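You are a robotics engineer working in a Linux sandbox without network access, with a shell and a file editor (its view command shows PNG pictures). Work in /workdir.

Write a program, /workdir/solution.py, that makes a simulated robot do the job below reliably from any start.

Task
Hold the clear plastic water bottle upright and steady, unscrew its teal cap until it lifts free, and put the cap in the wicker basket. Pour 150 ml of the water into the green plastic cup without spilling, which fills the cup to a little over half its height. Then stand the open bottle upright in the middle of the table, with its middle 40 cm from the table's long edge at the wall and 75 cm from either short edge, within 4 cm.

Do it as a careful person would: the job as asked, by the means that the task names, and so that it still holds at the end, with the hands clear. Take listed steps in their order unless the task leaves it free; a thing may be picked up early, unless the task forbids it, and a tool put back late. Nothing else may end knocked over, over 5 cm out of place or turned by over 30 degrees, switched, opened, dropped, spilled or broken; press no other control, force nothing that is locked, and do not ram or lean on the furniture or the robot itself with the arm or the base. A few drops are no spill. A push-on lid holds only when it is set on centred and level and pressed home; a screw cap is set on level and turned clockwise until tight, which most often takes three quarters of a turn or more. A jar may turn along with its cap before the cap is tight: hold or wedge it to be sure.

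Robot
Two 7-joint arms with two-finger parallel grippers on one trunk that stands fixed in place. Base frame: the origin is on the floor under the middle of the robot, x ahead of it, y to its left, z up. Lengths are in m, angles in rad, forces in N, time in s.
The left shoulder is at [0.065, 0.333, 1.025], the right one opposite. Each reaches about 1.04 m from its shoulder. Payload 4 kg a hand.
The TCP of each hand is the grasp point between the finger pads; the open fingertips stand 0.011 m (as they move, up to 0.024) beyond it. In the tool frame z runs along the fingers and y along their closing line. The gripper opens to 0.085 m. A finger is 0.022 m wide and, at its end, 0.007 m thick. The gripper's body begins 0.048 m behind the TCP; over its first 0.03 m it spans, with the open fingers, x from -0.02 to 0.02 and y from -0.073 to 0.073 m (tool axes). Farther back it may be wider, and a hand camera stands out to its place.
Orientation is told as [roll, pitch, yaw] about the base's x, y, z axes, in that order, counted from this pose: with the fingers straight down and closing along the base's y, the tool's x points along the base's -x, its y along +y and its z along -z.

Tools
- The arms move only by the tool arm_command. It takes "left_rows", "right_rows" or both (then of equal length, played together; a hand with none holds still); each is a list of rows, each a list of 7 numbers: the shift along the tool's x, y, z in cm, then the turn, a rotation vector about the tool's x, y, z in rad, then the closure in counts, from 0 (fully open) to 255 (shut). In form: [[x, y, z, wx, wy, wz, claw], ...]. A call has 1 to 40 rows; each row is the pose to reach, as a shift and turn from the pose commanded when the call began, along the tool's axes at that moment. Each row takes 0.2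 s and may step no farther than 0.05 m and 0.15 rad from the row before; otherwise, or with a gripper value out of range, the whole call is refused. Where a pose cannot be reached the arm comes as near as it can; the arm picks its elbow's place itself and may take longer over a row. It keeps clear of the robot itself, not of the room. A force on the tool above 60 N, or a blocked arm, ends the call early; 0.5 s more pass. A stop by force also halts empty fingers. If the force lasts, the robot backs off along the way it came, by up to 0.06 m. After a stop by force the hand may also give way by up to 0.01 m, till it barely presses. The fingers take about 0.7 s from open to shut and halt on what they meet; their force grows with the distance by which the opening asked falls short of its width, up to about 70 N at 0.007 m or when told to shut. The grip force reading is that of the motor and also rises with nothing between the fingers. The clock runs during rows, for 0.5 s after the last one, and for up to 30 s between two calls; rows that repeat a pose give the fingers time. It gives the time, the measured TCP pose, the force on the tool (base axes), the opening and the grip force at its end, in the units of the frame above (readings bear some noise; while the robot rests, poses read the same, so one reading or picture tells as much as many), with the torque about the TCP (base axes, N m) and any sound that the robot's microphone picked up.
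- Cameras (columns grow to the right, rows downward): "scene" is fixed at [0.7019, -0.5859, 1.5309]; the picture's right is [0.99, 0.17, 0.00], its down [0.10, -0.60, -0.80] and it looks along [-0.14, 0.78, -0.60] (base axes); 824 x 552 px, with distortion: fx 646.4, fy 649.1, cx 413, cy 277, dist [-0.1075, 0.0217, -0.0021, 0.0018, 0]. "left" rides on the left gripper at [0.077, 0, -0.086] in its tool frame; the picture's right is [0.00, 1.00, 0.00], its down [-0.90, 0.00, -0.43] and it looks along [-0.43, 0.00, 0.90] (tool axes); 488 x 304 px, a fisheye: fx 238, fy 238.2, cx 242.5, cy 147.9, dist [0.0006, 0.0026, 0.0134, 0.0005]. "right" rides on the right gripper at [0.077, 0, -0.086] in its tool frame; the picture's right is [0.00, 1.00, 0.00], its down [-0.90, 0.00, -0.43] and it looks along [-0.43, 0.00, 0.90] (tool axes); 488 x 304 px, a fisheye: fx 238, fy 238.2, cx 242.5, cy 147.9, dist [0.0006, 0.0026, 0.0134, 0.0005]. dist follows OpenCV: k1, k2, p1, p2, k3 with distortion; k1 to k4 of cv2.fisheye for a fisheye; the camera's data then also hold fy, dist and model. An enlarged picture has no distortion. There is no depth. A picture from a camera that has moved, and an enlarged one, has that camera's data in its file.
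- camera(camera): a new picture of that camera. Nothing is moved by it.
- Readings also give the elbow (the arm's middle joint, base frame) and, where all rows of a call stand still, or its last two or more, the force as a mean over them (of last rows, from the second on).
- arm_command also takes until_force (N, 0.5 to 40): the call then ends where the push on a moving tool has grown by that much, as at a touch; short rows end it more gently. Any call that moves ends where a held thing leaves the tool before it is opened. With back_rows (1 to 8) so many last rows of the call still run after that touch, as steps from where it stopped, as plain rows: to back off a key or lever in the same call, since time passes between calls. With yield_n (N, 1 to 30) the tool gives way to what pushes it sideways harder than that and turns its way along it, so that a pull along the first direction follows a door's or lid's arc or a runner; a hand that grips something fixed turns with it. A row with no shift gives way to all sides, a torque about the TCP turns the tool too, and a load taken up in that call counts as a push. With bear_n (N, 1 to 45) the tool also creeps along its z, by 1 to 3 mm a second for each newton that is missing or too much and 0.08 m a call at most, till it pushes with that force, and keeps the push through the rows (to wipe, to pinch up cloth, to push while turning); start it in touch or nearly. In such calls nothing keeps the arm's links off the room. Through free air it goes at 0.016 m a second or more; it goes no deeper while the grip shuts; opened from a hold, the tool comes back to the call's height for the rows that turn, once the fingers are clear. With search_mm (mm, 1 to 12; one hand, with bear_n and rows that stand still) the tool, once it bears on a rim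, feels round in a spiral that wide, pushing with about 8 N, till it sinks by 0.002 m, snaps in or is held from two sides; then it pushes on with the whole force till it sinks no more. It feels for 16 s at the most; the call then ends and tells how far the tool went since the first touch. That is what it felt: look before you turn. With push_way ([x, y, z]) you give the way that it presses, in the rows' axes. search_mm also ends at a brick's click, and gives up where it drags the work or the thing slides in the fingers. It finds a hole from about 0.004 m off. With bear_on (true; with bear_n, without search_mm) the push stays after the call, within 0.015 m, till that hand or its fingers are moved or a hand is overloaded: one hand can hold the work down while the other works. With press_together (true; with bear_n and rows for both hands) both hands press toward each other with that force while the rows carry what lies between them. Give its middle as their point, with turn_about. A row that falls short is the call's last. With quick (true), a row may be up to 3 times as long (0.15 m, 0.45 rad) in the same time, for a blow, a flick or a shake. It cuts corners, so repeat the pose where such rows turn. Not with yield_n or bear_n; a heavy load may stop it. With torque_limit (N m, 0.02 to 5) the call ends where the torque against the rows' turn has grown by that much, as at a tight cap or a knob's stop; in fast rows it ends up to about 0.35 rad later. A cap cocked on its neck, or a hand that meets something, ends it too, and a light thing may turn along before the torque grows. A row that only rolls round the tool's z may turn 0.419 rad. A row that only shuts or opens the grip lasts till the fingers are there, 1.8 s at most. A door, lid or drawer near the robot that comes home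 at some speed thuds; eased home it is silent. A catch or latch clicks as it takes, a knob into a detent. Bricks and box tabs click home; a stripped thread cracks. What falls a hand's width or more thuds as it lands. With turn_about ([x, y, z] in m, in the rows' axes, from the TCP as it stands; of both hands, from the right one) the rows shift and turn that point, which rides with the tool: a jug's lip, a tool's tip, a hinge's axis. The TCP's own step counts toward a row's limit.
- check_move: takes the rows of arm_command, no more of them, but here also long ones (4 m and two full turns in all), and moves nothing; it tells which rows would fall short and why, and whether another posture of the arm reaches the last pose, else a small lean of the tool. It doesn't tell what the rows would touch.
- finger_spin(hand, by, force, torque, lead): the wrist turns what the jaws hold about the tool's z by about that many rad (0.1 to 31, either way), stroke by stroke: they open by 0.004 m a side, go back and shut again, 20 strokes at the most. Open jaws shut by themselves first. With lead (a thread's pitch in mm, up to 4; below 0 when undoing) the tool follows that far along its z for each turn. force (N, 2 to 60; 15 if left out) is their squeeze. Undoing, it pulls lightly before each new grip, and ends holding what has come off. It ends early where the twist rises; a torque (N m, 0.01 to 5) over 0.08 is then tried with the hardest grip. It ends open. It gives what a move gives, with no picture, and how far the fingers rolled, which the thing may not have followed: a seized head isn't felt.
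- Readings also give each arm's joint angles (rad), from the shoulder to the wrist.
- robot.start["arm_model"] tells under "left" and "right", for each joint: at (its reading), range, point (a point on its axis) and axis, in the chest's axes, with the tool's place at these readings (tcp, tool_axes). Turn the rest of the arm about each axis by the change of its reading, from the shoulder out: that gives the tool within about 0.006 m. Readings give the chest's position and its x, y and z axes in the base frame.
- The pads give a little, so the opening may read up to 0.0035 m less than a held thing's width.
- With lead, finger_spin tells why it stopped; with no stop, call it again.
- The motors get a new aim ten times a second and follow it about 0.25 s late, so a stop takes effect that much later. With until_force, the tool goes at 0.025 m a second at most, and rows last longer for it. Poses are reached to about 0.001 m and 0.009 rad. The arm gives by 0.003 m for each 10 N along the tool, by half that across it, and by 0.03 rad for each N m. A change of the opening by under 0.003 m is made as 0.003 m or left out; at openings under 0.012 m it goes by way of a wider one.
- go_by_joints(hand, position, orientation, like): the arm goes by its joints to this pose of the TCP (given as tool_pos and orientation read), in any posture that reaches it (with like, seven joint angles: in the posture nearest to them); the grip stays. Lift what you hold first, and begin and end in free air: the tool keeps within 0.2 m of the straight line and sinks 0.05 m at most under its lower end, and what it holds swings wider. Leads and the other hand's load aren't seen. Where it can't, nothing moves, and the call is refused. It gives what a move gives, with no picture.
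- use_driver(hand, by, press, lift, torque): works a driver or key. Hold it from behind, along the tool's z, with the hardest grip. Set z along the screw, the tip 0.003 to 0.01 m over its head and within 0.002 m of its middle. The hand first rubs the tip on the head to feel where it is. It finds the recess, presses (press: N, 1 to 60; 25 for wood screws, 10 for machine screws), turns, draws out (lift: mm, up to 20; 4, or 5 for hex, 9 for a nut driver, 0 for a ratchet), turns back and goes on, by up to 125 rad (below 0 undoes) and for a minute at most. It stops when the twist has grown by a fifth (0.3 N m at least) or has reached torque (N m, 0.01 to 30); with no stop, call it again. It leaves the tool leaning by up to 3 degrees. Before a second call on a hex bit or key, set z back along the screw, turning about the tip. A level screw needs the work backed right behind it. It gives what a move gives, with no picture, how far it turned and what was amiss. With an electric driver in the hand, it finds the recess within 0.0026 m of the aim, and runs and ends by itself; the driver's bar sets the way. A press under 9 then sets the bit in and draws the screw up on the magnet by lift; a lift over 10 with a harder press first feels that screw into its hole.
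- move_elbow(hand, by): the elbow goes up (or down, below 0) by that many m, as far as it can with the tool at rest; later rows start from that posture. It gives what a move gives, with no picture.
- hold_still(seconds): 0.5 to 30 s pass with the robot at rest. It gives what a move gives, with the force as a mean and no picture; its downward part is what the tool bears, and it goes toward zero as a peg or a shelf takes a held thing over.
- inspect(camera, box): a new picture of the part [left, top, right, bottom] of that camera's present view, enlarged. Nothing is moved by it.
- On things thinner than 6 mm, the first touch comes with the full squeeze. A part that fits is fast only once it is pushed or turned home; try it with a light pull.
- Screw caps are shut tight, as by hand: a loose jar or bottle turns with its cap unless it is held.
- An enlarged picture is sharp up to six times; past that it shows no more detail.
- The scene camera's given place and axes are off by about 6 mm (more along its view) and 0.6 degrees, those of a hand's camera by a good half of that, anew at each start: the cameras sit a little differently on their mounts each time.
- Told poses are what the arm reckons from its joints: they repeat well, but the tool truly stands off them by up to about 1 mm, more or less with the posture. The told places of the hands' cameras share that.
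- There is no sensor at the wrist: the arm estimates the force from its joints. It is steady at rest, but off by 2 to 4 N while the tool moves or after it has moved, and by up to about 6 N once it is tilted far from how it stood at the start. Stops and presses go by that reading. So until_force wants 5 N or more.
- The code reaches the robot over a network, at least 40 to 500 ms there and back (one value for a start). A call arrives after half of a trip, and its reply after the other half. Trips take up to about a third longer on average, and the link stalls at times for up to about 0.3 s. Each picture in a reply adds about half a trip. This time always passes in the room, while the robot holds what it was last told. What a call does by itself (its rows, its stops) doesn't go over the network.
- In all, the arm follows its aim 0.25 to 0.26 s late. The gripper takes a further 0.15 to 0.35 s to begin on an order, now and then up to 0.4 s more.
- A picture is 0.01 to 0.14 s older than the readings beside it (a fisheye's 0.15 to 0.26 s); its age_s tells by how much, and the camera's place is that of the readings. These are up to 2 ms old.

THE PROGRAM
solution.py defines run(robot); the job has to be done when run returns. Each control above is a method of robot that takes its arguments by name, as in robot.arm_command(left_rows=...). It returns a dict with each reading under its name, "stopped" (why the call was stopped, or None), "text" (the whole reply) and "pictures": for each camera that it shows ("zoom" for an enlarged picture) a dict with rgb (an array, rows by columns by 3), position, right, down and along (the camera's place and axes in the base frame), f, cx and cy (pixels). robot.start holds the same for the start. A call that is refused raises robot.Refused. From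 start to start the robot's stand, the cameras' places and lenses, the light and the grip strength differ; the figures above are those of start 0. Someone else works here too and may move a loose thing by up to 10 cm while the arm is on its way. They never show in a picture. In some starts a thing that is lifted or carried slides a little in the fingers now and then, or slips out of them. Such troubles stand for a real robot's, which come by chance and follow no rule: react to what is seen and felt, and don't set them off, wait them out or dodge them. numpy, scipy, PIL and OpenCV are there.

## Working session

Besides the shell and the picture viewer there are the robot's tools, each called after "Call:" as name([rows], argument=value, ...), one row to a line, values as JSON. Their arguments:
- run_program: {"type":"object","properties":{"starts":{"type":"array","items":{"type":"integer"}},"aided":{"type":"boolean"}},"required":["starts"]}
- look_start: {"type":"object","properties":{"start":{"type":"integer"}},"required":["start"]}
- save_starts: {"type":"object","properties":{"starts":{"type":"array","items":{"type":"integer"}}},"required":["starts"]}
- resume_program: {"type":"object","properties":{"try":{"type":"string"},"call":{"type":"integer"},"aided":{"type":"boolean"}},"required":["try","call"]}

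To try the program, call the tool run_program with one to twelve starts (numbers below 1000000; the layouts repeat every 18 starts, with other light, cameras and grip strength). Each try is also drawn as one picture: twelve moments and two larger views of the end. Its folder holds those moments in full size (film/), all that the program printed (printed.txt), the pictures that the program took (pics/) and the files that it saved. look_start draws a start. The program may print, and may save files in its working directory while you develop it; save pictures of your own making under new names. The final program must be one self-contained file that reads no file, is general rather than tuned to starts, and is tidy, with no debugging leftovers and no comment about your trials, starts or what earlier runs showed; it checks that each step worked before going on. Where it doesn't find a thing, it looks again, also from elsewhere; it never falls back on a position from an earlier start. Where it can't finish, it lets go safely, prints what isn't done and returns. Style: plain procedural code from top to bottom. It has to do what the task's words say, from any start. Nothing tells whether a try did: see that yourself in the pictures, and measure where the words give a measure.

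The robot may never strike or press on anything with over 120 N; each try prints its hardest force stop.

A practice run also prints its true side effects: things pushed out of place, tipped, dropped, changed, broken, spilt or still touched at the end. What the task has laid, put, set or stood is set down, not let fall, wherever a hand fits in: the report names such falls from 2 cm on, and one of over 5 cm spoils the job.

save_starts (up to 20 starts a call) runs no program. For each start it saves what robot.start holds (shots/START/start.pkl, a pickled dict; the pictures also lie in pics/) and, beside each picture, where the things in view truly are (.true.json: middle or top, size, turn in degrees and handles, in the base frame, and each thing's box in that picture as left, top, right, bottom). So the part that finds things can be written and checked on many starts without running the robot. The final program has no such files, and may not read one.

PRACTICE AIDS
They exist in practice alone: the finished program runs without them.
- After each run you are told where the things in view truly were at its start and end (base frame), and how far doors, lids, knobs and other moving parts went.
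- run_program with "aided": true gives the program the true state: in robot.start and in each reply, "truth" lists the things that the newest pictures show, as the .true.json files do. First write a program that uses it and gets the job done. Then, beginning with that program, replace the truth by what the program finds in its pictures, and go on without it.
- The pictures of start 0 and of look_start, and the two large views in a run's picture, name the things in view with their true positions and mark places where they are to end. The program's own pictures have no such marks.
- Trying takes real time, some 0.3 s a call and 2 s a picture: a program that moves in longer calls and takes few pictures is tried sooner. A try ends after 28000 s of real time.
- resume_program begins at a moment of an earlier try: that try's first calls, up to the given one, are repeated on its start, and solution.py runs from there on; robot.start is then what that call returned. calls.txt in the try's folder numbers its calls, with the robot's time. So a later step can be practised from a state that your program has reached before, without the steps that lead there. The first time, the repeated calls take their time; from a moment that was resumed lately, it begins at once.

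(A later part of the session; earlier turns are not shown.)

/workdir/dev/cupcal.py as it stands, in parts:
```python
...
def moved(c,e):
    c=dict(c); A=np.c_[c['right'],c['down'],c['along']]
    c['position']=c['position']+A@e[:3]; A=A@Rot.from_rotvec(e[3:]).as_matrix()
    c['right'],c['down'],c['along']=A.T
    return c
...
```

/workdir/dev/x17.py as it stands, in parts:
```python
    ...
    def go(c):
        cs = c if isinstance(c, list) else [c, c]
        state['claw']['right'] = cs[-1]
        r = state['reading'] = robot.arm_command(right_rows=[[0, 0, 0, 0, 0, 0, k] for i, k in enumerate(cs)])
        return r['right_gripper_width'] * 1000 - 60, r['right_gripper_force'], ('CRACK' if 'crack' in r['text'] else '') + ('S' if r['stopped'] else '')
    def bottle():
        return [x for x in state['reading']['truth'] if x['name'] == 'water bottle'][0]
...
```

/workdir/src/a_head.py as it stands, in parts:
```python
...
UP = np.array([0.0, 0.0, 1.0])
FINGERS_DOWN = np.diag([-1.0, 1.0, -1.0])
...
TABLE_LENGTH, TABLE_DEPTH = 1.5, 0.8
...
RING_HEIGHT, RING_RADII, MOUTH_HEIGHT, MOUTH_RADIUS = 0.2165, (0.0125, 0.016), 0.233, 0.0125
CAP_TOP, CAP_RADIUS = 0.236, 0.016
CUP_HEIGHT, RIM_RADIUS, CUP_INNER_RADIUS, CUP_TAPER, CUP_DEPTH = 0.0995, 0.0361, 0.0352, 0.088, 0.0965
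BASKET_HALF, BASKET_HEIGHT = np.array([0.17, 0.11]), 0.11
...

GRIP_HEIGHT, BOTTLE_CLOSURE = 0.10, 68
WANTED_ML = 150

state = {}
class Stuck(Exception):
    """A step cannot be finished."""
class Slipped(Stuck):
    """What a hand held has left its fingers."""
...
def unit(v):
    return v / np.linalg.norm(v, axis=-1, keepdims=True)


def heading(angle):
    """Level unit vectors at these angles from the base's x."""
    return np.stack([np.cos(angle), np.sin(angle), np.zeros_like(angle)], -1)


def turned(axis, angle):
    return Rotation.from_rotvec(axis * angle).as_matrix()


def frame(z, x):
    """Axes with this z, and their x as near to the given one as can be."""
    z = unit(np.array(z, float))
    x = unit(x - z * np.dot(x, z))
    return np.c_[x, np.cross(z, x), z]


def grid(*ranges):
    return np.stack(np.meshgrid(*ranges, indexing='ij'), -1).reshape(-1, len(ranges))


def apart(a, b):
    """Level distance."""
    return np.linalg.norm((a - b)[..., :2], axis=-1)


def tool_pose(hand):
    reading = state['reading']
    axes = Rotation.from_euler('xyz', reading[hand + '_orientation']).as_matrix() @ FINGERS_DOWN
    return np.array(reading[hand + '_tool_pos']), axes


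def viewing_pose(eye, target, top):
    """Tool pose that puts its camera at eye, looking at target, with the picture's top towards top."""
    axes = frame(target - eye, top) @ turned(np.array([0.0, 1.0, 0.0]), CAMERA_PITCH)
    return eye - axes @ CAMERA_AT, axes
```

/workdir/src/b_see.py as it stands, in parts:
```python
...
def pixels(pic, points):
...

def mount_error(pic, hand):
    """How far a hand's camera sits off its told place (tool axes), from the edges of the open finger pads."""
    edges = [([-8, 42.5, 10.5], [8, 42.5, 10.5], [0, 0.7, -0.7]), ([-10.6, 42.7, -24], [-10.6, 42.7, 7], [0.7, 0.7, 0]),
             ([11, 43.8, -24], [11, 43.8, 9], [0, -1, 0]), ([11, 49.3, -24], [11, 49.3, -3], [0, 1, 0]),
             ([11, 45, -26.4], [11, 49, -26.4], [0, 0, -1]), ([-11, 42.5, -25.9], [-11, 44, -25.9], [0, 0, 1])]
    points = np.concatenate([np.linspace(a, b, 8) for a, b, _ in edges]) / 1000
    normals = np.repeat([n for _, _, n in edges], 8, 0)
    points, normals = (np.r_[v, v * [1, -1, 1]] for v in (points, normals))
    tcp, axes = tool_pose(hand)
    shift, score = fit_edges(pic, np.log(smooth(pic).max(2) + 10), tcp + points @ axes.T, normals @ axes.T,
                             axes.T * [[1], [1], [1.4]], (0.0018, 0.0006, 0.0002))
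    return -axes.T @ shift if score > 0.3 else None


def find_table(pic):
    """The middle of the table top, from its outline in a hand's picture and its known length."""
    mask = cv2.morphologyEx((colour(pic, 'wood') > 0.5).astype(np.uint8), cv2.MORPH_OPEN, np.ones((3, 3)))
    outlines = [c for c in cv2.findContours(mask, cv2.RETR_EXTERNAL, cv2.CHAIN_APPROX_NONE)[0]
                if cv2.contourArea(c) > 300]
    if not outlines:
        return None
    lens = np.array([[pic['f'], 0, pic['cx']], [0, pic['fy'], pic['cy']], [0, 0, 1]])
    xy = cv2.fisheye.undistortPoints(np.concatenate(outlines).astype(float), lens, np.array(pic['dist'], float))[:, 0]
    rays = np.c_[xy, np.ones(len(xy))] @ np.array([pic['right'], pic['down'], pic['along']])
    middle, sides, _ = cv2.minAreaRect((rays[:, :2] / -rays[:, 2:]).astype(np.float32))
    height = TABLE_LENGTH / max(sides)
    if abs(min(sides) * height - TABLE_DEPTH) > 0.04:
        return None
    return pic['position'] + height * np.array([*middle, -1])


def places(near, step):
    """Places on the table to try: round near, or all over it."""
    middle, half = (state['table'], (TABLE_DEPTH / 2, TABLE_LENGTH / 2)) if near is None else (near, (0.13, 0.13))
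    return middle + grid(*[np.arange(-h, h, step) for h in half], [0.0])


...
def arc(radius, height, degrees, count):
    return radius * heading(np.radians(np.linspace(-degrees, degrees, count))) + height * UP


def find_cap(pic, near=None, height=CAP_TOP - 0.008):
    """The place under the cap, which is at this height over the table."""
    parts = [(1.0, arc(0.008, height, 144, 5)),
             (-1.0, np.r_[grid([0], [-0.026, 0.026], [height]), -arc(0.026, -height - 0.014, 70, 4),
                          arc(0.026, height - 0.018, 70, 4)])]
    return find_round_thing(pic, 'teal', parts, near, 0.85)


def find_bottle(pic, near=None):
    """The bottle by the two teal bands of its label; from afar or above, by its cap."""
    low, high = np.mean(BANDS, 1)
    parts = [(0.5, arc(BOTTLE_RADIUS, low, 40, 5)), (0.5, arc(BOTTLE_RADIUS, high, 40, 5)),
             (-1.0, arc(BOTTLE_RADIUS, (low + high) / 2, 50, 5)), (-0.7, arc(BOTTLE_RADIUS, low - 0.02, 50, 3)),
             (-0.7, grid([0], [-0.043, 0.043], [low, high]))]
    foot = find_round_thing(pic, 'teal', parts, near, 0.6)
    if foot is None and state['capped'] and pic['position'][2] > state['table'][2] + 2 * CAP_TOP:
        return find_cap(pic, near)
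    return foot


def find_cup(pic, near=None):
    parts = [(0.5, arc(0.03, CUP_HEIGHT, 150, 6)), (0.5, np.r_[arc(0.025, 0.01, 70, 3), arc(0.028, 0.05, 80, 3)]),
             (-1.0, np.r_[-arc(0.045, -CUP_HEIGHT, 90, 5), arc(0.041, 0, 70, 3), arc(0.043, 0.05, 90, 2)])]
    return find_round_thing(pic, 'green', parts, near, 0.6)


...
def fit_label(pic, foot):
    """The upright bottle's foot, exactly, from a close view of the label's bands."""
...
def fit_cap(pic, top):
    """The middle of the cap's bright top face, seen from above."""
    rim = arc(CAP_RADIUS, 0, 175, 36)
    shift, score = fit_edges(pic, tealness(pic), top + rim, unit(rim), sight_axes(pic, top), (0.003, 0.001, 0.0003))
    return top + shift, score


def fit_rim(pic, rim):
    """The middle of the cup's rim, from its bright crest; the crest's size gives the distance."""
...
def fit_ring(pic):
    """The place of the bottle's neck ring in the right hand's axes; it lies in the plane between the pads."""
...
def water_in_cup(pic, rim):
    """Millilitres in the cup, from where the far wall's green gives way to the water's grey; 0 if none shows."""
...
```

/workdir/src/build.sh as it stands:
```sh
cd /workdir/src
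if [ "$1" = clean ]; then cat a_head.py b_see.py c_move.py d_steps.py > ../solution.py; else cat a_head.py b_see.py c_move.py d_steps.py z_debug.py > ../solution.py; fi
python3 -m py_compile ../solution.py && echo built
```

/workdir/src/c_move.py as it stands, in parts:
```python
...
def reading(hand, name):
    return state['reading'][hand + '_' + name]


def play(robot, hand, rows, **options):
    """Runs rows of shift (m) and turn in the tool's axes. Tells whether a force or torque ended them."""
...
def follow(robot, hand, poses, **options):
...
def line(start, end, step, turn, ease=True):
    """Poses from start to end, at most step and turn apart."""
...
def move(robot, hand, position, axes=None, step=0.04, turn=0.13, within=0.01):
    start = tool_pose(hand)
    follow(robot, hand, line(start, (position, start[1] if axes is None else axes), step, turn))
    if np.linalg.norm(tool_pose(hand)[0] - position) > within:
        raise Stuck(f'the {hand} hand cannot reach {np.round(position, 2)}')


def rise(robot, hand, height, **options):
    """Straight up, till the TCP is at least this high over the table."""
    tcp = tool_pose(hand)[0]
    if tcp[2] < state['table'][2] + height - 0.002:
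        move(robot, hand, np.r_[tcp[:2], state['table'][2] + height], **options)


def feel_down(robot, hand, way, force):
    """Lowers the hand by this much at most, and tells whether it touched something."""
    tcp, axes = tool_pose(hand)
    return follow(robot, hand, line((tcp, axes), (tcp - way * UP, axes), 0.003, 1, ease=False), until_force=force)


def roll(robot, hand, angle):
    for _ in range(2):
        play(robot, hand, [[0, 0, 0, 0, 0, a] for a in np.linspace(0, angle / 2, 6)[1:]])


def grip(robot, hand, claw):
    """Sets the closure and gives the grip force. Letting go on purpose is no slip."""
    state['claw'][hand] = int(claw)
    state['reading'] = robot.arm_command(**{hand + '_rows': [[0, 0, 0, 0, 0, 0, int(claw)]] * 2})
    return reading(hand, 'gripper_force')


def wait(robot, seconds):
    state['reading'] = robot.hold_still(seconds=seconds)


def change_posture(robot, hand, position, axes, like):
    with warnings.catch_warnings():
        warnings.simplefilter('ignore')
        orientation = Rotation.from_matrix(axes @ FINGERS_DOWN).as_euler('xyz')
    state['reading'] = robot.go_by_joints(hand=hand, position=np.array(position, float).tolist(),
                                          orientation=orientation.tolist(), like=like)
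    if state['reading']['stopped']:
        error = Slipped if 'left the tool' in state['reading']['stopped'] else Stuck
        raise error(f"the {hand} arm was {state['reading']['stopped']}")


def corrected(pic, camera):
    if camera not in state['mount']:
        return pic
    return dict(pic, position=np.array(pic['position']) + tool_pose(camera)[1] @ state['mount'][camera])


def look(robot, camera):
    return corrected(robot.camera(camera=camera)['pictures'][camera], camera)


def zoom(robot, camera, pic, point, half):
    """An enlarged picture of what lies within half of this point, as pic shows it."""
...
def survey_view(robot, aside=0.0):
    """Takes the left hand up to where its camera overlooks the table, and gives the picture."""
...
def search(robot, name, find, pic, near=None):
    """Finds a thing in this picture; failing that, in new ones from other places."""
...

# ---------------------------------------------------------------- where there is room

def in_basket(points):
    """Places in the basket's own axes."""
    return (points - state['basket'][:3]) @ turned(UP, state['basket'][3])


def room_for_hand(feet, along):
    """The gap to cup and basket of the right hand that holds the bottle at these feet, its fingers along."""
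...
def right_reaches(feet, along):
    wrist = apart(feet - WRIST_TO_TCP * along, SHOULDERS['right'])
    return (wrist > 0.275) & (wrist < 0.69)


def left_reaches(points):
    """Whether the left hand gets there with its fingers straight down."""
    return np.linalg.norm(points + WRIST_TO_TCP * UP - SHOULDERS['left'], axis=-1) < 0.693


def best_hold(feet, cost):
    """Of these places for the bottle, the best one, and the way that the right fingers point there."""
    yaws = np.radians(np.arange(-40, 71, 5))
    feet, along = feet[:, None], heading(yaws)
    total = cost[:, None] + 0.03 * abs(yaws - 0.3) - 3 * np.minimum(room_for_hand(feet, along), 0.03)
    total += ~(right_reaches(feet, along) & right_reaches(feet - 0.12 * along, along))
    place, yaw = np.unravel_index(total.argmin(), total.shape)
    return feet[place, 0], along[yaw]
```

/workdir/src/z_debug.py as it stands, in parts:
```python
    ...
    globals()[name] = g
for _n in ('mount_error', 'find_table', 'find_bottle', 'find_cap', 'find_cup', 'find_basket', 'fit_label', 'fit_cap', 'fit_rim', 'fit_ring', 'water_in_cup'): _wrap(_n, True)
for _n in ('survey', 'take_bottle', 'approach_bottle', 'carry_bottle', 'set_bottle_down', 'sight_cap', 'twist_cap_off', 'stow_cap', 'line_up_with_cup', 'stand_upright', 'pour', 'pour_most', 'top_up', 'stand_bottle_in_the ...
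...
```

```bash
cd /workdir/src; cp -r /workdir/src /workdir/dev/src_v1; python3 - <<'EOF'
import re
def sub(path, old, new):
    s = open(path).read()
    assert s.count(old) == 1, (path, old[:60], s.count(old))
    open(path, 'w').write(s.replace(old, new))

sub('a_head.py', "GRIP_HEIGHT, BOTTLE_CLOSURE = 0.10, 68\n",
    "GRIP_HEIGHT, BOTTLE_CLOSURES = 0.10, (68, 64)\nHOLD_YAWS = np.radians(np.arange(-45, 76, 30))\n")

# camera mount
sub('b_see.py', '''def mount_error(pic, hand):
    """How far a hand's camera sits off its told place (tool axes), from the edges of the open finger pads."""''',
'''def find_mount(pic, hand):
    """Where a hand's camera truly sits (tool axes), from the edges of the open finger pads."""''')
sub('b_see.py', "    return -axes.T @ shift if score > 0.3 else None\n", "    return axes.T @ (pic['position'] - shift - tcp) if score > 0.3 else None\n")
sub('b_see.py', '''def find_bottle(pic, near=None):''', '''def find_loose_cap(pic, near=None):
    """The cap where it lies on the table or in the basket. The bottle's own teal is blanked out first."""
    outline = pixels(pic, state['bottle'] + np.r_[arc(0.04, 0.06, 180, 13), arc(0.04, CAP_TOP, 180, 13)])
    rgb = cv2.fillConvexPoly(pic['rgb'].copy(), cv2.convexHull(outline.astype(np.int32)), (0, 0, 0))
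    return find_cap(dict(pic, rgb=rgb), near, 0.015)


def find_bottle(pic, near=None):''')

sub('c_move.py', '''        return pic
    return dict(pic, position=np.array(pic['position']) + tool_pose(camera)[1] @ state['mount'][camera])
''', '''        return pic
    tcp, axes = tool_pose(camera)
    return dict(pic, position=tcp + axes @ state['mount'][camera])
''')
sub('c_move.py', '''def change_posture(robot, hand, position, axes, like):
    with warnings.catch_warnings():
        warnings.simplefilter('ignore')
        orientation = Rotation.from_matrix(axes @ FINGERS_DOWN).as_euler('xyz')
    state['reading'] = robot.go_by_joints(hand=hand, position=np.array(position, float).tolist(),
                                          orientation=orientation.tolist(), like=like)
    if state['reading']['stopped']:
''', '''def change_posture(robot, hand, position, axes, like):
    """Goes to the pose with the joints near like. Where that is refused, it goes half the way by rows first."""
    with warnings.catch_warnings():
        warnings.simplefilter('ignore')
        orientation = Rotation.from_matrix(axes @ FINGERS_DOWN).as_euler('xyz')
    target = dict(hand=hand, position=np.array(position, float).tolist(), orientation=orientation.tolist())
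    for _ in range(3):
        try:
            state['reading'] = robot.go_by_joints(**target, like=like)
            break
        except robot.Refused:
            way = line(tool_pose(hand), (np.array(position), axes), 0.04, 0.13)
            follow(robot, hand, way[:(len(way) + 1) // 2])
    else:
        state['reading'] = robot.go_by_joints(**target)
    if state['reading']['stopped']:
''')
sub('c_move.py', '''    yaws = np.radians(np.arange(-40, 71, 5))
    feet, along = feet[:, None], heading(yaws)
    total = cost[:, None] + 0.03 * abs(yaws - 0.3) - 3''', '''    feet, along = feet[:, None], heading(HOLD_YAWS)
    total = cost[:, None] + 0.03 * abs(HOLD_YAWS - 0.3) - 3''')
sub('c_move.py', '''# ---------------------------------------------------------------- where there is room
''', '''def glance(robot):
    """Notes where the cup and the basket are now, as far as the left camera shows them."""
    pic = look(robot, 'left')
    for name, find in (('cup', find_cup), ('basket', find_basket)):
        found = find(pic, state[name][:3])
        if found is not None:
            state[name] = found


# ---------------------------------------------------------------- where there is room
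''')
sub('z_debug.py', "'mount_error'", "'find_mount', 'find_loose_cap'")
EOF
cat > d_steps.py <<'EOF'
# ---------------------------------------------------------------- the table and what is on it

def survey(robot):
    """Checks the hands' cameras against their fingers, then finds the table, bottle, cup and basket."""
    for hand in ('left', 'right'):
        if reading(hand, 'gripper_width') < 0.083:
            grip(robot, hand, 0)
        mount = find_mount(look(robot, hand), hand)
        if mount is None:
            roll(robot, hand, -0.8)
            mount = find_mount(look(robot, hand), hand)
        if mount is not None:
            state['mount'][hand] = mount
    for aside in (0.0, -0.12, 0.12):
        pic = survey_view(robot, aside)
        table = find_table(pic)
        if table is not None:
            break
    else:
        raise Stuck('the edges of the table are nowhere to be seen')
    state['table'] = table
    for name, find in (('bottle', find_bottle), ('cup', find_cup), ('basket', find_basket)):
        state[name] = search(robot, name, find, pic)
    change_posture(robot, 'right', [0.49, 0.0, table[2] + 0.37], frame(heading(0.2), UP),
                   like=[0.6, 0.4, -0.4, 2.4, -0.6, -1.4, 0.3])


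# ---------------------------------------------------------------- holding and carrying the bottle

def holds_bottle():
    return state['claw']['right'] > 0 and reading('right', 'gripper_force') > 3


def right_way():
    """The level way that the right fingers point."""
    return unit(tool_pose('right')[1][:, 2] * [1, 1, 0])


def bottle_stands(robot):
    """Whether the right camera shows the bottle standing on the table between the fingers. Notes its place."""
    foot, score = fit_label(look(robot, 'right'), np.r_[tool_pose('right')[0][:2], state['table'][2]])
    if score < 0.03 or abs(foot[2] - state['table'][2]) > 0.008:
        return False
    state['bottle'] = np.r_[foot[:2], state['table'][2]]
    return True


def approach_bottle(robot):
    """Brings the open right hand round the bottle, looking on the way. Gives up if something has moved."""
    foot, along = best_hold(state['bottle'][None], np.zeros(1))
    axes, room = frame(along, UP), room_for_hand(foot, along)
    rise(robot, 'right', 0.32, within=0.05)
    move(robot, 'right', foot - 0.12 * along + 0.32 * UP, axes, within=0.04)
    for back, height in ((0.12, 0.17), (0.07, GRIP_HEIGHT)):
        move(robot, 'right', foot - back * along + height * UP, axes, within=0.04)
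        glance(robot)
        pic = look(robot, 'right')
        state['bottle'] = search(robot, 'bottle', find_bottle, pic, foot)
        seen, score = fit_label(pic, state['bottle'])
        if apart(state['bottle'], foot) > 0.03 or score < 0.025 or room_for_hand(foot, along) < min(room - 0.02, 0.01):
            return False
        foot = state['bottle'] = seen
    state['table'][2] = foot[2]
    move(robot, 'right', foot - 0.06 * along + GRIP_HEIGHT * UP, step=0.015)
    move(robot, 'right', foot + GRIP_HEIGHT * UP, axes, step=0.015)
    return True


def take_bottle(robot):
    """Grips the standing bottle anew with the right hand, which may be round it already.

    The bottle is thin: the jaws close on it in one go, well centred, and then ease off so as not to crush it.
    """
    grip(robot, 'right', 0)
    round_it = tool_pose('right')[0][2] < state['table'][2] + GRIP_HEIGHT + 0.05
    for _ in range(5):
        if (round_it or approach_bottle(robot)) and bottle_stands(robot):
            break
        round_it = False
    else:
        raise Stuck('the right hand did not get round the bottle')
    move(robot, 'right', state['bottle'] + GRIP_HEIGHT * UP, frame(right_way(), UP), step=0.01)
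    for claw in BOTTLE_CLOSURES:
        grip(robot, 'right', claw)
    if not holds_bottle():
        raise Slipped('the right hand closed on nothing')
    state['ring'] = np.array([RING_HEIGHT - GRIP_HEIGHT, 0, 0])


def carry_bottle(robot, foot, along):
    """Carries the bottle upright to over this place: just clear of the table, or over cup and basket."""
    start, end = tool_pose('right'), (foot + GRIP_HEIGHT * UP, frame(along, UP))
    free = all(room_for_hand(p, a[:, 2]) > 0.01 for p, a in line(start, end, 0.02, 0.1))
    lift = 0.03 if free else BASKET_HEIGHT + 0.035
    rise(robot, 'right', GRIP_HEIGHT + lift, step=0.02, within=0.03)
    if holds_bottle():
        move(robot, 'right', end[0] + lift * UP, end[1], step=0.025, turn=0.08, within=0.03)
    if not holds_bottle():
        raise Slipped('the bottle has left the right hand')


def set_bottle_down(robot):
    """Lowers the bottle till it is seen to stand, or is felt twice at the same height."""
    tcp, standing = tool_pose('right')[0], state['table'][2] + GRIP_HEIGHT
    state['bottle'] = np.r_[tcp[:2], state['table'][2]]
    if tcp[2] > standing + 0.05:
        move(robot, 'right', np.r_[tcp[:2], standing + 0.045], step=0.02)
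    for _ in range(3):
        before = tool_pose('right')[0][2]
        touched = feel_down(robot, 'right', before - standing + 0.02, 5)
        if bottle_stands(robot) or touched and before - tool_pose('right')[0][2] < 0.006:
            return
    raise Stuck('the bottle did not meet the table')


def leave_bottle(robot):
    """Opens the right hand and draws it back from the standing bottle."""
    grip(robot, 'right', 0)
    move(robot, 'right', tool_pose('right')[0] - 0.12 * right_way(), step=0.02, within=0.05)


# ---------------------------------------------------------------- the cap

def holds_cap():
    return state['claw']['left'] == 255 and 0.012 < reading('left', 'gripper_width') < 0.04


def left_hand_over_table(robot):
    """Readies the left hand, fingers down, with its wrist in the middle of its travel."""
    rise(robot, 'left', 0.33, within=0.1)
    change_posture(robot, 'left', [0.45, 0.25, state['table'][2] + 0.42], frame(-UP, heading(0.0)),
                   like=[0.6, 0.3, 0.45, 1.1, -0.15, 1.8, -0.25])


def bring_bottle_in_reach(robot):
    """Stands the bottle, in the right hand, where the left hand can come down on its cap."""
    if not holds_bottle():
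        take_bottle(robot)
    if left_reaches(state['bottle'] + (CAP_TOP + 0.06) * UP):
        return
    feet = places(None, 0.01)
    feet = feet[left_reaches(feet + (CAP_TOP + 0.068) * UP) & (feet[:, 0] > state['table'][0] - TABLE_DEPTH / 2 + 0.11)]
    carry_bottle(robot, *best_hold(feet, apart(feet, state['bottle'])))
    set_bottle_down(robot)
    take_bottle(robot)


def sight_cap(robot):
    """The top of the cap, seen from above from two opposite sides; the wrist is then wound up for the turn."""
    top = state['bottle'] + CAP_TOP * UP
    left_hand_over_table(robot)
    move(robot, 'left', top + 0.06 * UP, within=0.02)
    seen = []
    for turn in (0, np.pi):
        if turn:
            roll(robot, 'left', turn)
        pic = zoom(robot, 'left', look(robot, 'left'), top, 0.04)
        middle, score = fit_cap(pic, top)
        if score < 0.12:
            return None
        sight = middle - pic['position']
        seen.append(middle + sight * (top[2] - middle[2]) / sight[2])
    return np.mean(seen, 0) if apart(*seen) < 0.015 else None


def twist_cap_off(robot, top, press):
    """Grips the cap and gives it most of a turn. Tells whether it then lifts free and leaves the bottle standing."""
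    axes = frame(-UP, tool_pose('left')[1][:, 0])
    grip(robot, 'left', 100)
    move(robot, 'left', top + 0.03 * UP, axes, step=0.01)
    move(robot, 'left', top + 0.01 * UP, axes, step=0.005)
    grip(robot, 'left', 255)
    if not holds_cap():
        return False
    play(robot, 'left', [[0, 0, 0, 0, 0, -max(a, 0)] for a in np.linspace(-0.25, 1.4, 34)], bear_n=press)
    for _ in range(2):
        play(robot, 'left', [[0, 0, -0.004 * a / (2 * np.pi), 0, 0, -a] for a in np.linspace(0.2, 2.2, 11)])
    held_back = play(robot, 'left', [[0, 0, -z, 0, 0, 0] for z in np.linspace(0.002, 0.016, 8)], until_force=9)
    if not held_back and bottle_stands(robot):
        return True
    move(robot, 'left', top + 0.01 * UP, step=0.005)
    return False


def unscrew_cap(robot):
    """Takes the cap off while the right hand holds the bottle. Pressing down helps to keep the bottle from turning."""
    for press in (40, 45, 45, 45):
        bring_bottle_in_reach(robot)
        top = sight_cap(robot)
        if top is not None and twist_cap_off(robot, top, press):
            state['capped'] = False
            return
        grip(robot, 'left', 0)
        rise(robot, 'left', CAP_TOP + 0.06, within=0.03)
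    raise Stuck('the cap does not come off')


def come_over_basket(robot):
    """Brings the left hand down to just over the basket's rim, looking on the way. Gives up if the basket has moved."""
    for height in (0.29, 0.17):
        foot, lengthwise = state['basket'][:3], heading(state['basket'][3])
        move(robot, 'left', foot - 0.04 * lengthwise + height * UP, frame(-UP, lengthwise), within=0.03)
        state['basket'] = search(robot, 'basket', find_basket, look(robot, 'left'), foot)
        if apart(state['basket'][:3], foot) > 0.025 or apart(tool_pose('left')[0], foot) > 0.08:
            return False
    return True


def set_cap_down(robot):
    """Lowers the held cap on to what is under it, and lets go."""
    if not feel_down(robot, 'left', tool_pose('left')[0][2] - state['table'][2] - 0.01, 6):
        raise Stuck('the cap did not meet anything to lie on')
    grip(robot, 'left', 110)
    rise(robot, 'left', 0.18, within=0.03)
    grip(robot, 'left', 0)


def lay_cap_in_basket(robot):
    rise(robot, 'left', CAP_TOP + 0.06, step=0.015, within=0.03)
    roll(robot, 'left', -reading('left', 'joint angles')[6] - 0.25)
    for _ in range(4):
        if come_over_basket(robot):
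            break
        rise(robot, 'left', 0.29, within=0.03)
    else:
        raise Stuck('the basket does not stay in place')
    move(robot, 'left', np.r_[tool_pose('left')[0][:2], state['table'][2] + 0.06], step=0.02)
    set_cap_down(robot)


def pick_up_cap(robot, cap):
    raise Stuck('the cap is not in the basket')


def stow_cap(robot):
    for _ in range(3):
        if holds_cap():
            lay_cap_in_basket(robot)
        cap = search(robot, 'cap', find_loose_cap, look(robot, 'left'), state['basket'][:3])
        if (abs(in_basket(cap)[:2]) < BASKET_HALF).all():
            return
        pick_up_cap(robot, cap)
    raise Stuck('the cap is not in the basket')


# ---------------------------------------------------------------- pouring

def pouring_way():
    """The way that the right fingers point while pouring; the bottle's mouth tips to their left."""
    yaws = np.radians(np.arange(-40, 71, 5))
    along = heading(yaws)
    feet = state['cup'] - 0.125 * np.cross(UP, along)
    cost = abs(yaws - 0.25) + 9 * ~(right_reaches(feet, along) & right_reaches(feet - 0.03 * along, along))
    return along[(cost + 9 * (room_for_hand(feet, along) < 0.005)).argmin()]


def watch_cup(robot, along):
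    """Sets the left camera opposite the bottle, looking down into the cup. Gives its picture."""
    toward = turned(UP, np.radians(105)) @ along
    target = state['cup'] + 0.08 * UP
    eye = target + 0.32 * (np.cos(np.radians(59)) * toward + np.sin(np.radians(59)) * UP)
    position, axes = viewing_pose(eye, target, turned(UP, np.radians(-70)) @ toward)
    move(robot, 'left', position + 0.08 * toward + 0.06 * UP, axes, within=0.06)
    move(robot, 'left', position, axes, within=0.04)
    return look(robot, 'left')


def left_hand_aside(robot):
    rise(robot, 'left', 0.3, within=0.1)
    move(robot, 'left', np.array([0.45, 0.33, state['table'][2] + 0.42]), frame(-UP, heading(0.0)), within=0.1)


def beside_cup(along, tilt):
    """The right hand's pose, high beside the cup, with the bottle tipped towards it by this many degrees."""
    return (state['cup'] - 0.125 * np.cross(UP, along) + 0.17 * UP, turned(-along, np.radians(tilt)) @ frame(along, UP))


def pouring_pose(along, tilt):
    """The right hand's pose with the bottle's lip over the cup's middle, and shoulder and foot clear."""
    angle, ahead = np.radians(tilt), np.cross(UP, along)
    axes = turned(-along, angle) @ frame(along, UP)
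    over = max(0.015, 0.015 + 0.045 / np.tan(angle), 0.07 + MOUTH_HEIGHT * np.cos(angle) - CUP_HEIGHT)
    lip = state['cup'] + 0.005 * ahead + (CUP_HEIGHT + over) * UP
    mouth = lip + MOUTH_RADIUS * (np.sin(angle) * UP - np.cos(angle) * ahead)
    return mouth - axes @ (state['ring'] + [MOUTH_HEIGHT - RING_HEIGHT, 0, 0]), axes


def tip(robot, along, tilts):
    follow(robot, 'right', [pouring_pose(along, tilt) for tilt in tilts])


def stand_upright(robot):
    """Takes the tipped bottle back from the cup and turns it upright."""
    along, tilt = right_way(), np.degrees(np.arccos(np.clip(tool_pose('right')[1][2, 0], -1, 1)))
    if tilt > 75:
        tip(robot, along, np.linspace(tilt, 70, 12))
    if tilt > 62:
        move(robot, 'right', *beside_cup(along, 62), step=0.012, turn=0.04, within=0.03)
    if tilt > 5:
        move(robot, 'right', *beside_cup(along, 0), turn=0.07, within=0.03)


def inspect_cup(robot, pic):
    """Millilitres in the cup, or None if it has moved. Also notes how the bottle now sits in the fingers."""
    if not holds_bottle():
        raise Stuck('the bottle has left the right hand')
    rim = state['cup'] + CUP_HEIGHT * UP
    close = zoom(robot, 'left', pic, rim + 0.002 * UP, 0.06)
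    seen, fit = fit_rim(close, rim)
    if fit < 0.4 or apart(seen, rim) > 0.008:
        return None
    ring, score = fit_ring(close)
    if score > 0.06 and np.linalg.norm(ring - state['ring']) > 0.003:
        state['ring'] = ring
    return water_in_cup(close, seen)


def line_up_with_cup(robot):
    """Brings the tipped bottle over the cup. Gives the way of the fingers and the left camera's picture."""
    for _ in range(4):
        left_hand_aside(robot)
        along, cup = pouring_way(), state['cup']
        carry_bottle(robot, beside_cup(along, 0)[0] - 0.17 * UP, along)
        pic = watch_cup(robot, along)
        seen = find_cup(pic, cup)
        state['cup'] = search(robot, 'cup', find_cup, pic) if seen is None else seen
        if seen is None or apart(seen, cup) > 0.025:
            continue
        rim, fit = fit_rim(zoom(robot, 'left', pic, seen + 0.1 * UP, 0.07), seen + CUP_HEIGHT * UP)
        if fit < 0.4:
            continue
        state['cup'] = np.r_[rim[:2], state['table'][2]]
        move(robot, 'right', *beside_cup(along, 0), step=0.02, within=0.02)
        move(robot, 'right', *beside_cup(along, 62), turn=0.07)
        move(robot, 'right', *pouring_pose(along, 70), step=0.012, turn=0.04)
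        if inspect_cup(robot, pic) is not None:
            return along, pic
        stand_upright(robot)
    raise Stuck('the bottle cannot be lined up with the cup')


def pour_most(robot, along, pic):
    """Tips the bottle for a thin, steady stream till the cup is nearly filled to the mark. Gives the last tilt."""
    tip(robot, along, np.linspace(70, 75, 5))
    tilt, before, then = 75, None, state['reading']['time_s']
    while tilt < 110:
        volume = inspect_cup(robot, pic)
        if volume is None:
            break
        period = max(state['reading']['time_s'] - then, 1)
        flow = 0 if before is None else min(max(volume - before, 0) / period, 30 if before else 12)
        if volume + flow * (0.6 + period) > WANTED_ML - 5:
            break
        before, then = volume, state['reading']['time_s']
        wanted = np.clip((WANTED_ML - volume) / 4, 6, 14)
        tilt += np.clip(0.08 * (wanted - flow) + 0.03 * flow * period, -1.5, 1.0)
        tip(robot, along, [tilt])
    return tilt


def top_up(robot, along, pic, tilt):
    """Lets the water settle and adds short dashes till the amount is right. Gives the amount, if the cup stayed."""
    for dashes_left in range(6, -1, -1):
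        tip(robot, along, [tilt - 3, tilt - 6, tilt - 7])
        wait(robot, 3)
        volume = inspect_cup(robot, pic)
        if volume is None or volume > WANTED_ML - 4 or tilt > 110 or not dashes_left:
            break
        tilt += min(WANTED_ML - volume, 30) / 30
        tip(robot, along, [*np.linspace(tilt - 7, tilt, 7)[1:], *[tilt] * 3])
    tip(robot, along, np.linspace(tilt - 7, 70, 10))
    wait(robot, 2)
    return volume


def pour(robot):
    for _ in range(3):
        if not holds_bottle():
            take_bottle(robot)
        along, pic = line_up_with_cup(robot)
        volume = top_up(robot, along, pic, pour_most(robot, along, pic))
        stand_upright(robot)
        if volume is not None:
            break
    else:
        raise Stuck('the cup does not stay in view')
    left_hand_aside(robot)
    print(f'The cup holds about {volume:.0f} ml.')
    if abs(volume - WANTED_ML) > 15:
        print(f'Not done: the amount is not {WANTED_ML} ml.')


# ---------------------------------------------------------------- the whole job

def stand_bottle_in_the_middle(robot):
    for _ in range(3):
        if not holds_bottle():
            take_bottle(robot)
        feet = state['table'] + grid(*[np.arange(-0.02, 0.021, 0.01)] * 2, [0.0])
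        feet = feet[apart(feet, state['table']) < 0.023]
        carry_bottle(robot, *best_hold(feet, apart(feet, state['table'])))
        set_bottle_down(robot)
        leave_bottle(robot)
        state['bottle'] = search(robot, 'bottle', find_bottle, look(robot, 'right'), state['bottle'])
        rise(robot, 'right', 0.3, within=0.1)
        if apart(state['bottle'], state['table']) < 0.035:
            return
    raise Stuck('the bottle does not stay in the middle of the table')


def free_left_hand(robot):
    if holds_cap() and not state['capped']:
        set_cap_down(robot)
    grip(robot, 'left', 0)
    left_hand_aside(robot)


def free_right_hand(robot):
    if holds_bottle():
        stand_upright(robot)
        if not bottle_stands(robot):
            carry_bottle(robot, *best_hold(state['bottle'][None], np.zeros(1)))
            set_bottle_down(robot)
        leave_bottle(robot)
    grip(robot, 'right', 0)
    rise(robot, 'right', 0.3, within=0.1)


def attempt(robot, step):
    """Runs a step, anew if something slips. Tells whether it worked."""
    for _ in range(3):
        try:
            step(robot)
            return True
        except Slipped as why:
            print(f'Trouble: {why}.')
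        except (Stuck, robot.Refused) as why:
            print(f'Trouble: {why}.')
            break
    return False


def run(robot):
    state.clear()
    state.update(reading=robot.start, claw={'left': 0, 'right': 0}, mount={}, capped=True)
    steps = [(survey, 'find the things'), (unscrew_cap, 'unscrew the cap'), (stow_cap, 'put the cap in the basket'),
             (pour, 'pour the water'), (stand_bottle_in_the_middle, 'stand the bottle in the middle of the table')]
    while steps and attempt(robot, steps[0][0]):
        steps.pop(0)
    if not steps:
        return
    if 'table' in state:
        attempt(robot, free_left_hand)
        attempt(robot, free_right_hand)
    print('Not done:', '; '.join(words for _, words in steps) + '.')
EOF
sh build.sh; grep -n "'bottle'\|water bottle" z_debug.py | head
```

```text
built
14:        if t['name'] in ('water bottle', 'plastic cup', 'wicker basket') or (t['name'] == 'bottle cap' and abs(t['size'][0] - 0.033) < 0.002 and abs(t['size'][2] - 0.016) < 0.002):
20:    if 'water bottle' not in _T: return ''
21:    b = _T['water bottle']; p, R = tool_pose('right')
54:    print('END', {k: v for k, v in state.items() if k in ('poured', 'table', 'bottle', 'cup')})
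```

Call:
run_program(starts=[30,31,32,33], aided=true)

```text
start 30: the program ran to its end; ended at 211 s after 136 calls; force stops 0; side effects: none; picture: runs/055_start30/film.png
truly, at the start (base frame, m): water bottle middle [0.67, 0.07, 0.906], turned -90.0 degrees; plastic cup middle [0.67, -0.13, 0.84], turned -90.0 degrees; wooden table top [0.85, 0.1, 0.79], turned -90.0 degrees; bottle cap middle [0.67, 0.07, 1.018], turned -90.0 degrees; wicker basket middle [0.65, 0.35, 0.845], turned 0.0 degrees
truly, at the end (base frame, m): water bottle middle [0.843, 0.103, 0.906], turned -89.0 degrees; plastic cup middle [0.67, -0.13, 0.84], turned -90.0 degrees; wooden table top [0.85, 0.1, 0.79], turned -90.0 degrees; wicker basket middle [0.65, 0.35, 0.845], turned 0.0 degrees; bottle cap middle [1.109, 0.007, 0.975], turned -88.0 degrees; bottle cap middle [0.614, 0.351, 0.806], turned 90.0 degrees; bottle cap middle [1.111, 0.126, 0.94], turned -87.0 degrees; flip lid middle [1.085, 0.252, 0.969], turned to -0.0 degrees (shut 0.0, open 150.0); bottle cap middle [1.106, -0.109, 0.975], turned -102.0 degrees; lotion bottle middle [1.109, 0.007, 0.884], turned -88.0 degrees
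truly, parts that move: wipes lid turns from 0 (shut) to 172 (open) degrees: 163.2 at the start, 163.2 to 163.2 on the way, 163.2 at the end; flip lid turns from 0 (shut) to 150 (open) degrees: -0 at the start, -0 to -0 on the way, -0 at the end
The cup holds about 154 ml.
END {'table': array([0.843 , 0.1015, 0.7885]), 'bottle': array([0.8422, 0.1018, 0.7885]), 'cup': array([ 0.6692, -0.1308,  0.7885])}

start 31: the program ran to its end; ended at 204 s after 138 calls; force stops 0; side effects: none; picture: runs/055_start31/film.png
truly, at the start (base frame, m): water bottle middle [0.62, 0.07, 0.906], turned -90.0 degrees; plastic cup middle [0.62, -0.13, 0.84], turned -90.0 degrees; wooden table top [0.8, 0.1, 0.79], turned -90.0 degrees; bottle cap middle [0.62, 0.07, 1.018], turned -90.0 degrees
truly, at the end (base frame, m): water bottle middle [0.803, 0.1, 0.906], turned -89.0 degrees; plastic cup middle [0.62, -0.13, 0.84], turned -90.0 degrees; wooden table top [0.8, 0.1, 0.79], turned -90.0 degrees; wicker basket middle [0.6, 0.35, 0.845], turned 0.0 degrees; bottle cap middle [1.059, 0.007, 0.975], turned -88.0 degrees; bottle cap middle [1.061, 0.126, 0.94], turned -87.0 degrees; flip lid middle [1.035, 0.252, 0.969], turned to -0.0 degrees (shut 0.0, open 150.0); bottle cap middle [0.57, 0.35, 0.806], turned 102.0 degrees; bottle cap middle [1.056, -0.109, 0.975], turned -102.0 degrees; lotion bottle middle [1.059, 0.007, 0.884], turned -88.0 degrees; lotion bottle middle [1.035, 0.252, 0.877], turned -90.0 degrees
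truly, parts that move: wipes lid turns from 0 (shut) to 172 (open) degrees: 163.2 at the start, 163.2 to 163.2 on the way, 163.2 at the end; flip lid turns from 0 (shut) to 150 (open) degrees: -0 at the start, -0 to -0 on the way, -0 at the end
The cup holds about 153 ml.
END {'table': array([0.8004, 0.0995, 0.789 ]), 'bottle': array([0.801 , 0.1018, 0.789 ]), 'cup': array([ 0.6207, -0.1303,  0.789 ])}

start 32: the program ran to its end; ended at 208 s after 136 calls; force stops 0; side effects: none; picture: runs/055_start32/film.png
truly, at the start (base frame, m): water bottle middle [0.67, 0.07, 0.906], turned -90.0 degrees; plastic cup middle [0.67, -0.13, 0.84], turned -90.0 degrees; wooden table top [0.85, 0.1, 0.79], turned -90.0 degrees; bottle cap middle [0.67, 0.07, 1.018], turned -90.0 degrees; wicker basket middle [0.65, 0.35, 0.845], turned 0.0 degrees
truly, at the end (base frame, m): water bottle middle [0.846, 0.102, 0.906], turned -89.0 degrees; plastic cup middle [0.67, -0.13, 0.84], turned -90.0 degrees; wooden table top [0.85, 0.1, 0.79], turned -90.0 degrees; wicker basket middle [0.65, 0.35, 0.845], turned 0.0 degrees; bottle cap middle [1.109, 0.007, 0.975], turned -88.0 degrees; bottle cap middle [1.111, 0.126, 0.94], turned -87.0 degrees; bottle cap middle [0.616, 0.352, 0.806], turned 102.0 degrees; flip lid middle [1.085, 0.252, 0.969], turned to -0.0 degrees (shut 0.0, open 150.0); bottle cap middle [1.106, -0.109, 0.975], turned -102.0 degrees; lotion bottle middle [1.109, 0.007, 0.884], turned -88.0 degrees; lotion bottle middle [1.085, 0.252, 0.877], turned -90.0 degrees
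truly, parts that move: wipes lid turns from 0 (shut) to 172 (open) degrees: 163.2 at the start, 163.2 to 163.2 on the way, 163.2 at the end; flip lid turns from 0 (shut) to 150 (open) degrees: -0 at the start, -0 to -0 on the way, -0 at the end
The cup holds about 149 ml.
END {'table': array([0.8458, 0.1013, 0.7884]), 'bottle': array([0.8441, 0.1019, 0.7884]), 'cup': array([ 0.669 , -0.1304,  0.7884])}

start 33: the program ran to its end; ended at 228 s after 132 calls; force stops 0; side effects: none; picture: runs/055_start33/film.png
truly, at the start (base frame, m): water bottle middle [0.62, 0.07, 0.906], turned -90.0 degrees; plastic cup middle [0.62, -0.13, 0.84], turned -90.0 degrees; wooden table top [0.8, 0.1, 0.79], turned -90.0 degrees; bottle cap middle [0.62, 0.07, 1.018], turned -90.0 degrees; wicker basket middle [0.6, 0.35, 0.845], turned 0.0 degrees
truly, at the end (base frame, m): water bottle middle [0.792, 0.102, 0.906], turned -89.0 degrees; plastic cup middle [0.62, -0.13, 0.84], turned -90.0 degrees; wooden table top [0.8, 0.1, 0.79], turned -90.0 degrees; wicker basket middle [0.6, 0.35, 0.845], turned 0.0 degrees; bottle cap middle [0.569, 0.345, 0.806], turned 91.0 degrees; bottle cap middle [1.059, 0.007, 0.975], turned -88.0 degrees; bottle cap middle [1.061, 0.126, 0.94], turned -87.0 degrees; flip lid middle [1.035, 0.252, 0.969], turned to -0.0 degrees (shut 0.0, open 150.0); bottle cap middle [1.056, -0.109, 0.975], turned -102.0 degrees; lotion bottle middle [1.059, 0.007, 0.884], turned -88.0 degrees
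truly, parts that move: wipes lid turns from 0 (shut) to 172 (open) degrees: 163.2 at the start, 163.2 to 163.2 on the way, 163.2 at the end; flip lid turns from 0 (shut) to 150 (open) degrees: -0 at the start, -0 to -0 on the way, -0 at the end
The cup holds about 153 ml.
END {'table': array([0.7887, 0.105 , 0.7889]), 'bottle': array([0.789 , 0.1053, 0.7889]), 'cup': array([ 0.6188, -0.1308,  0.7889])}
```

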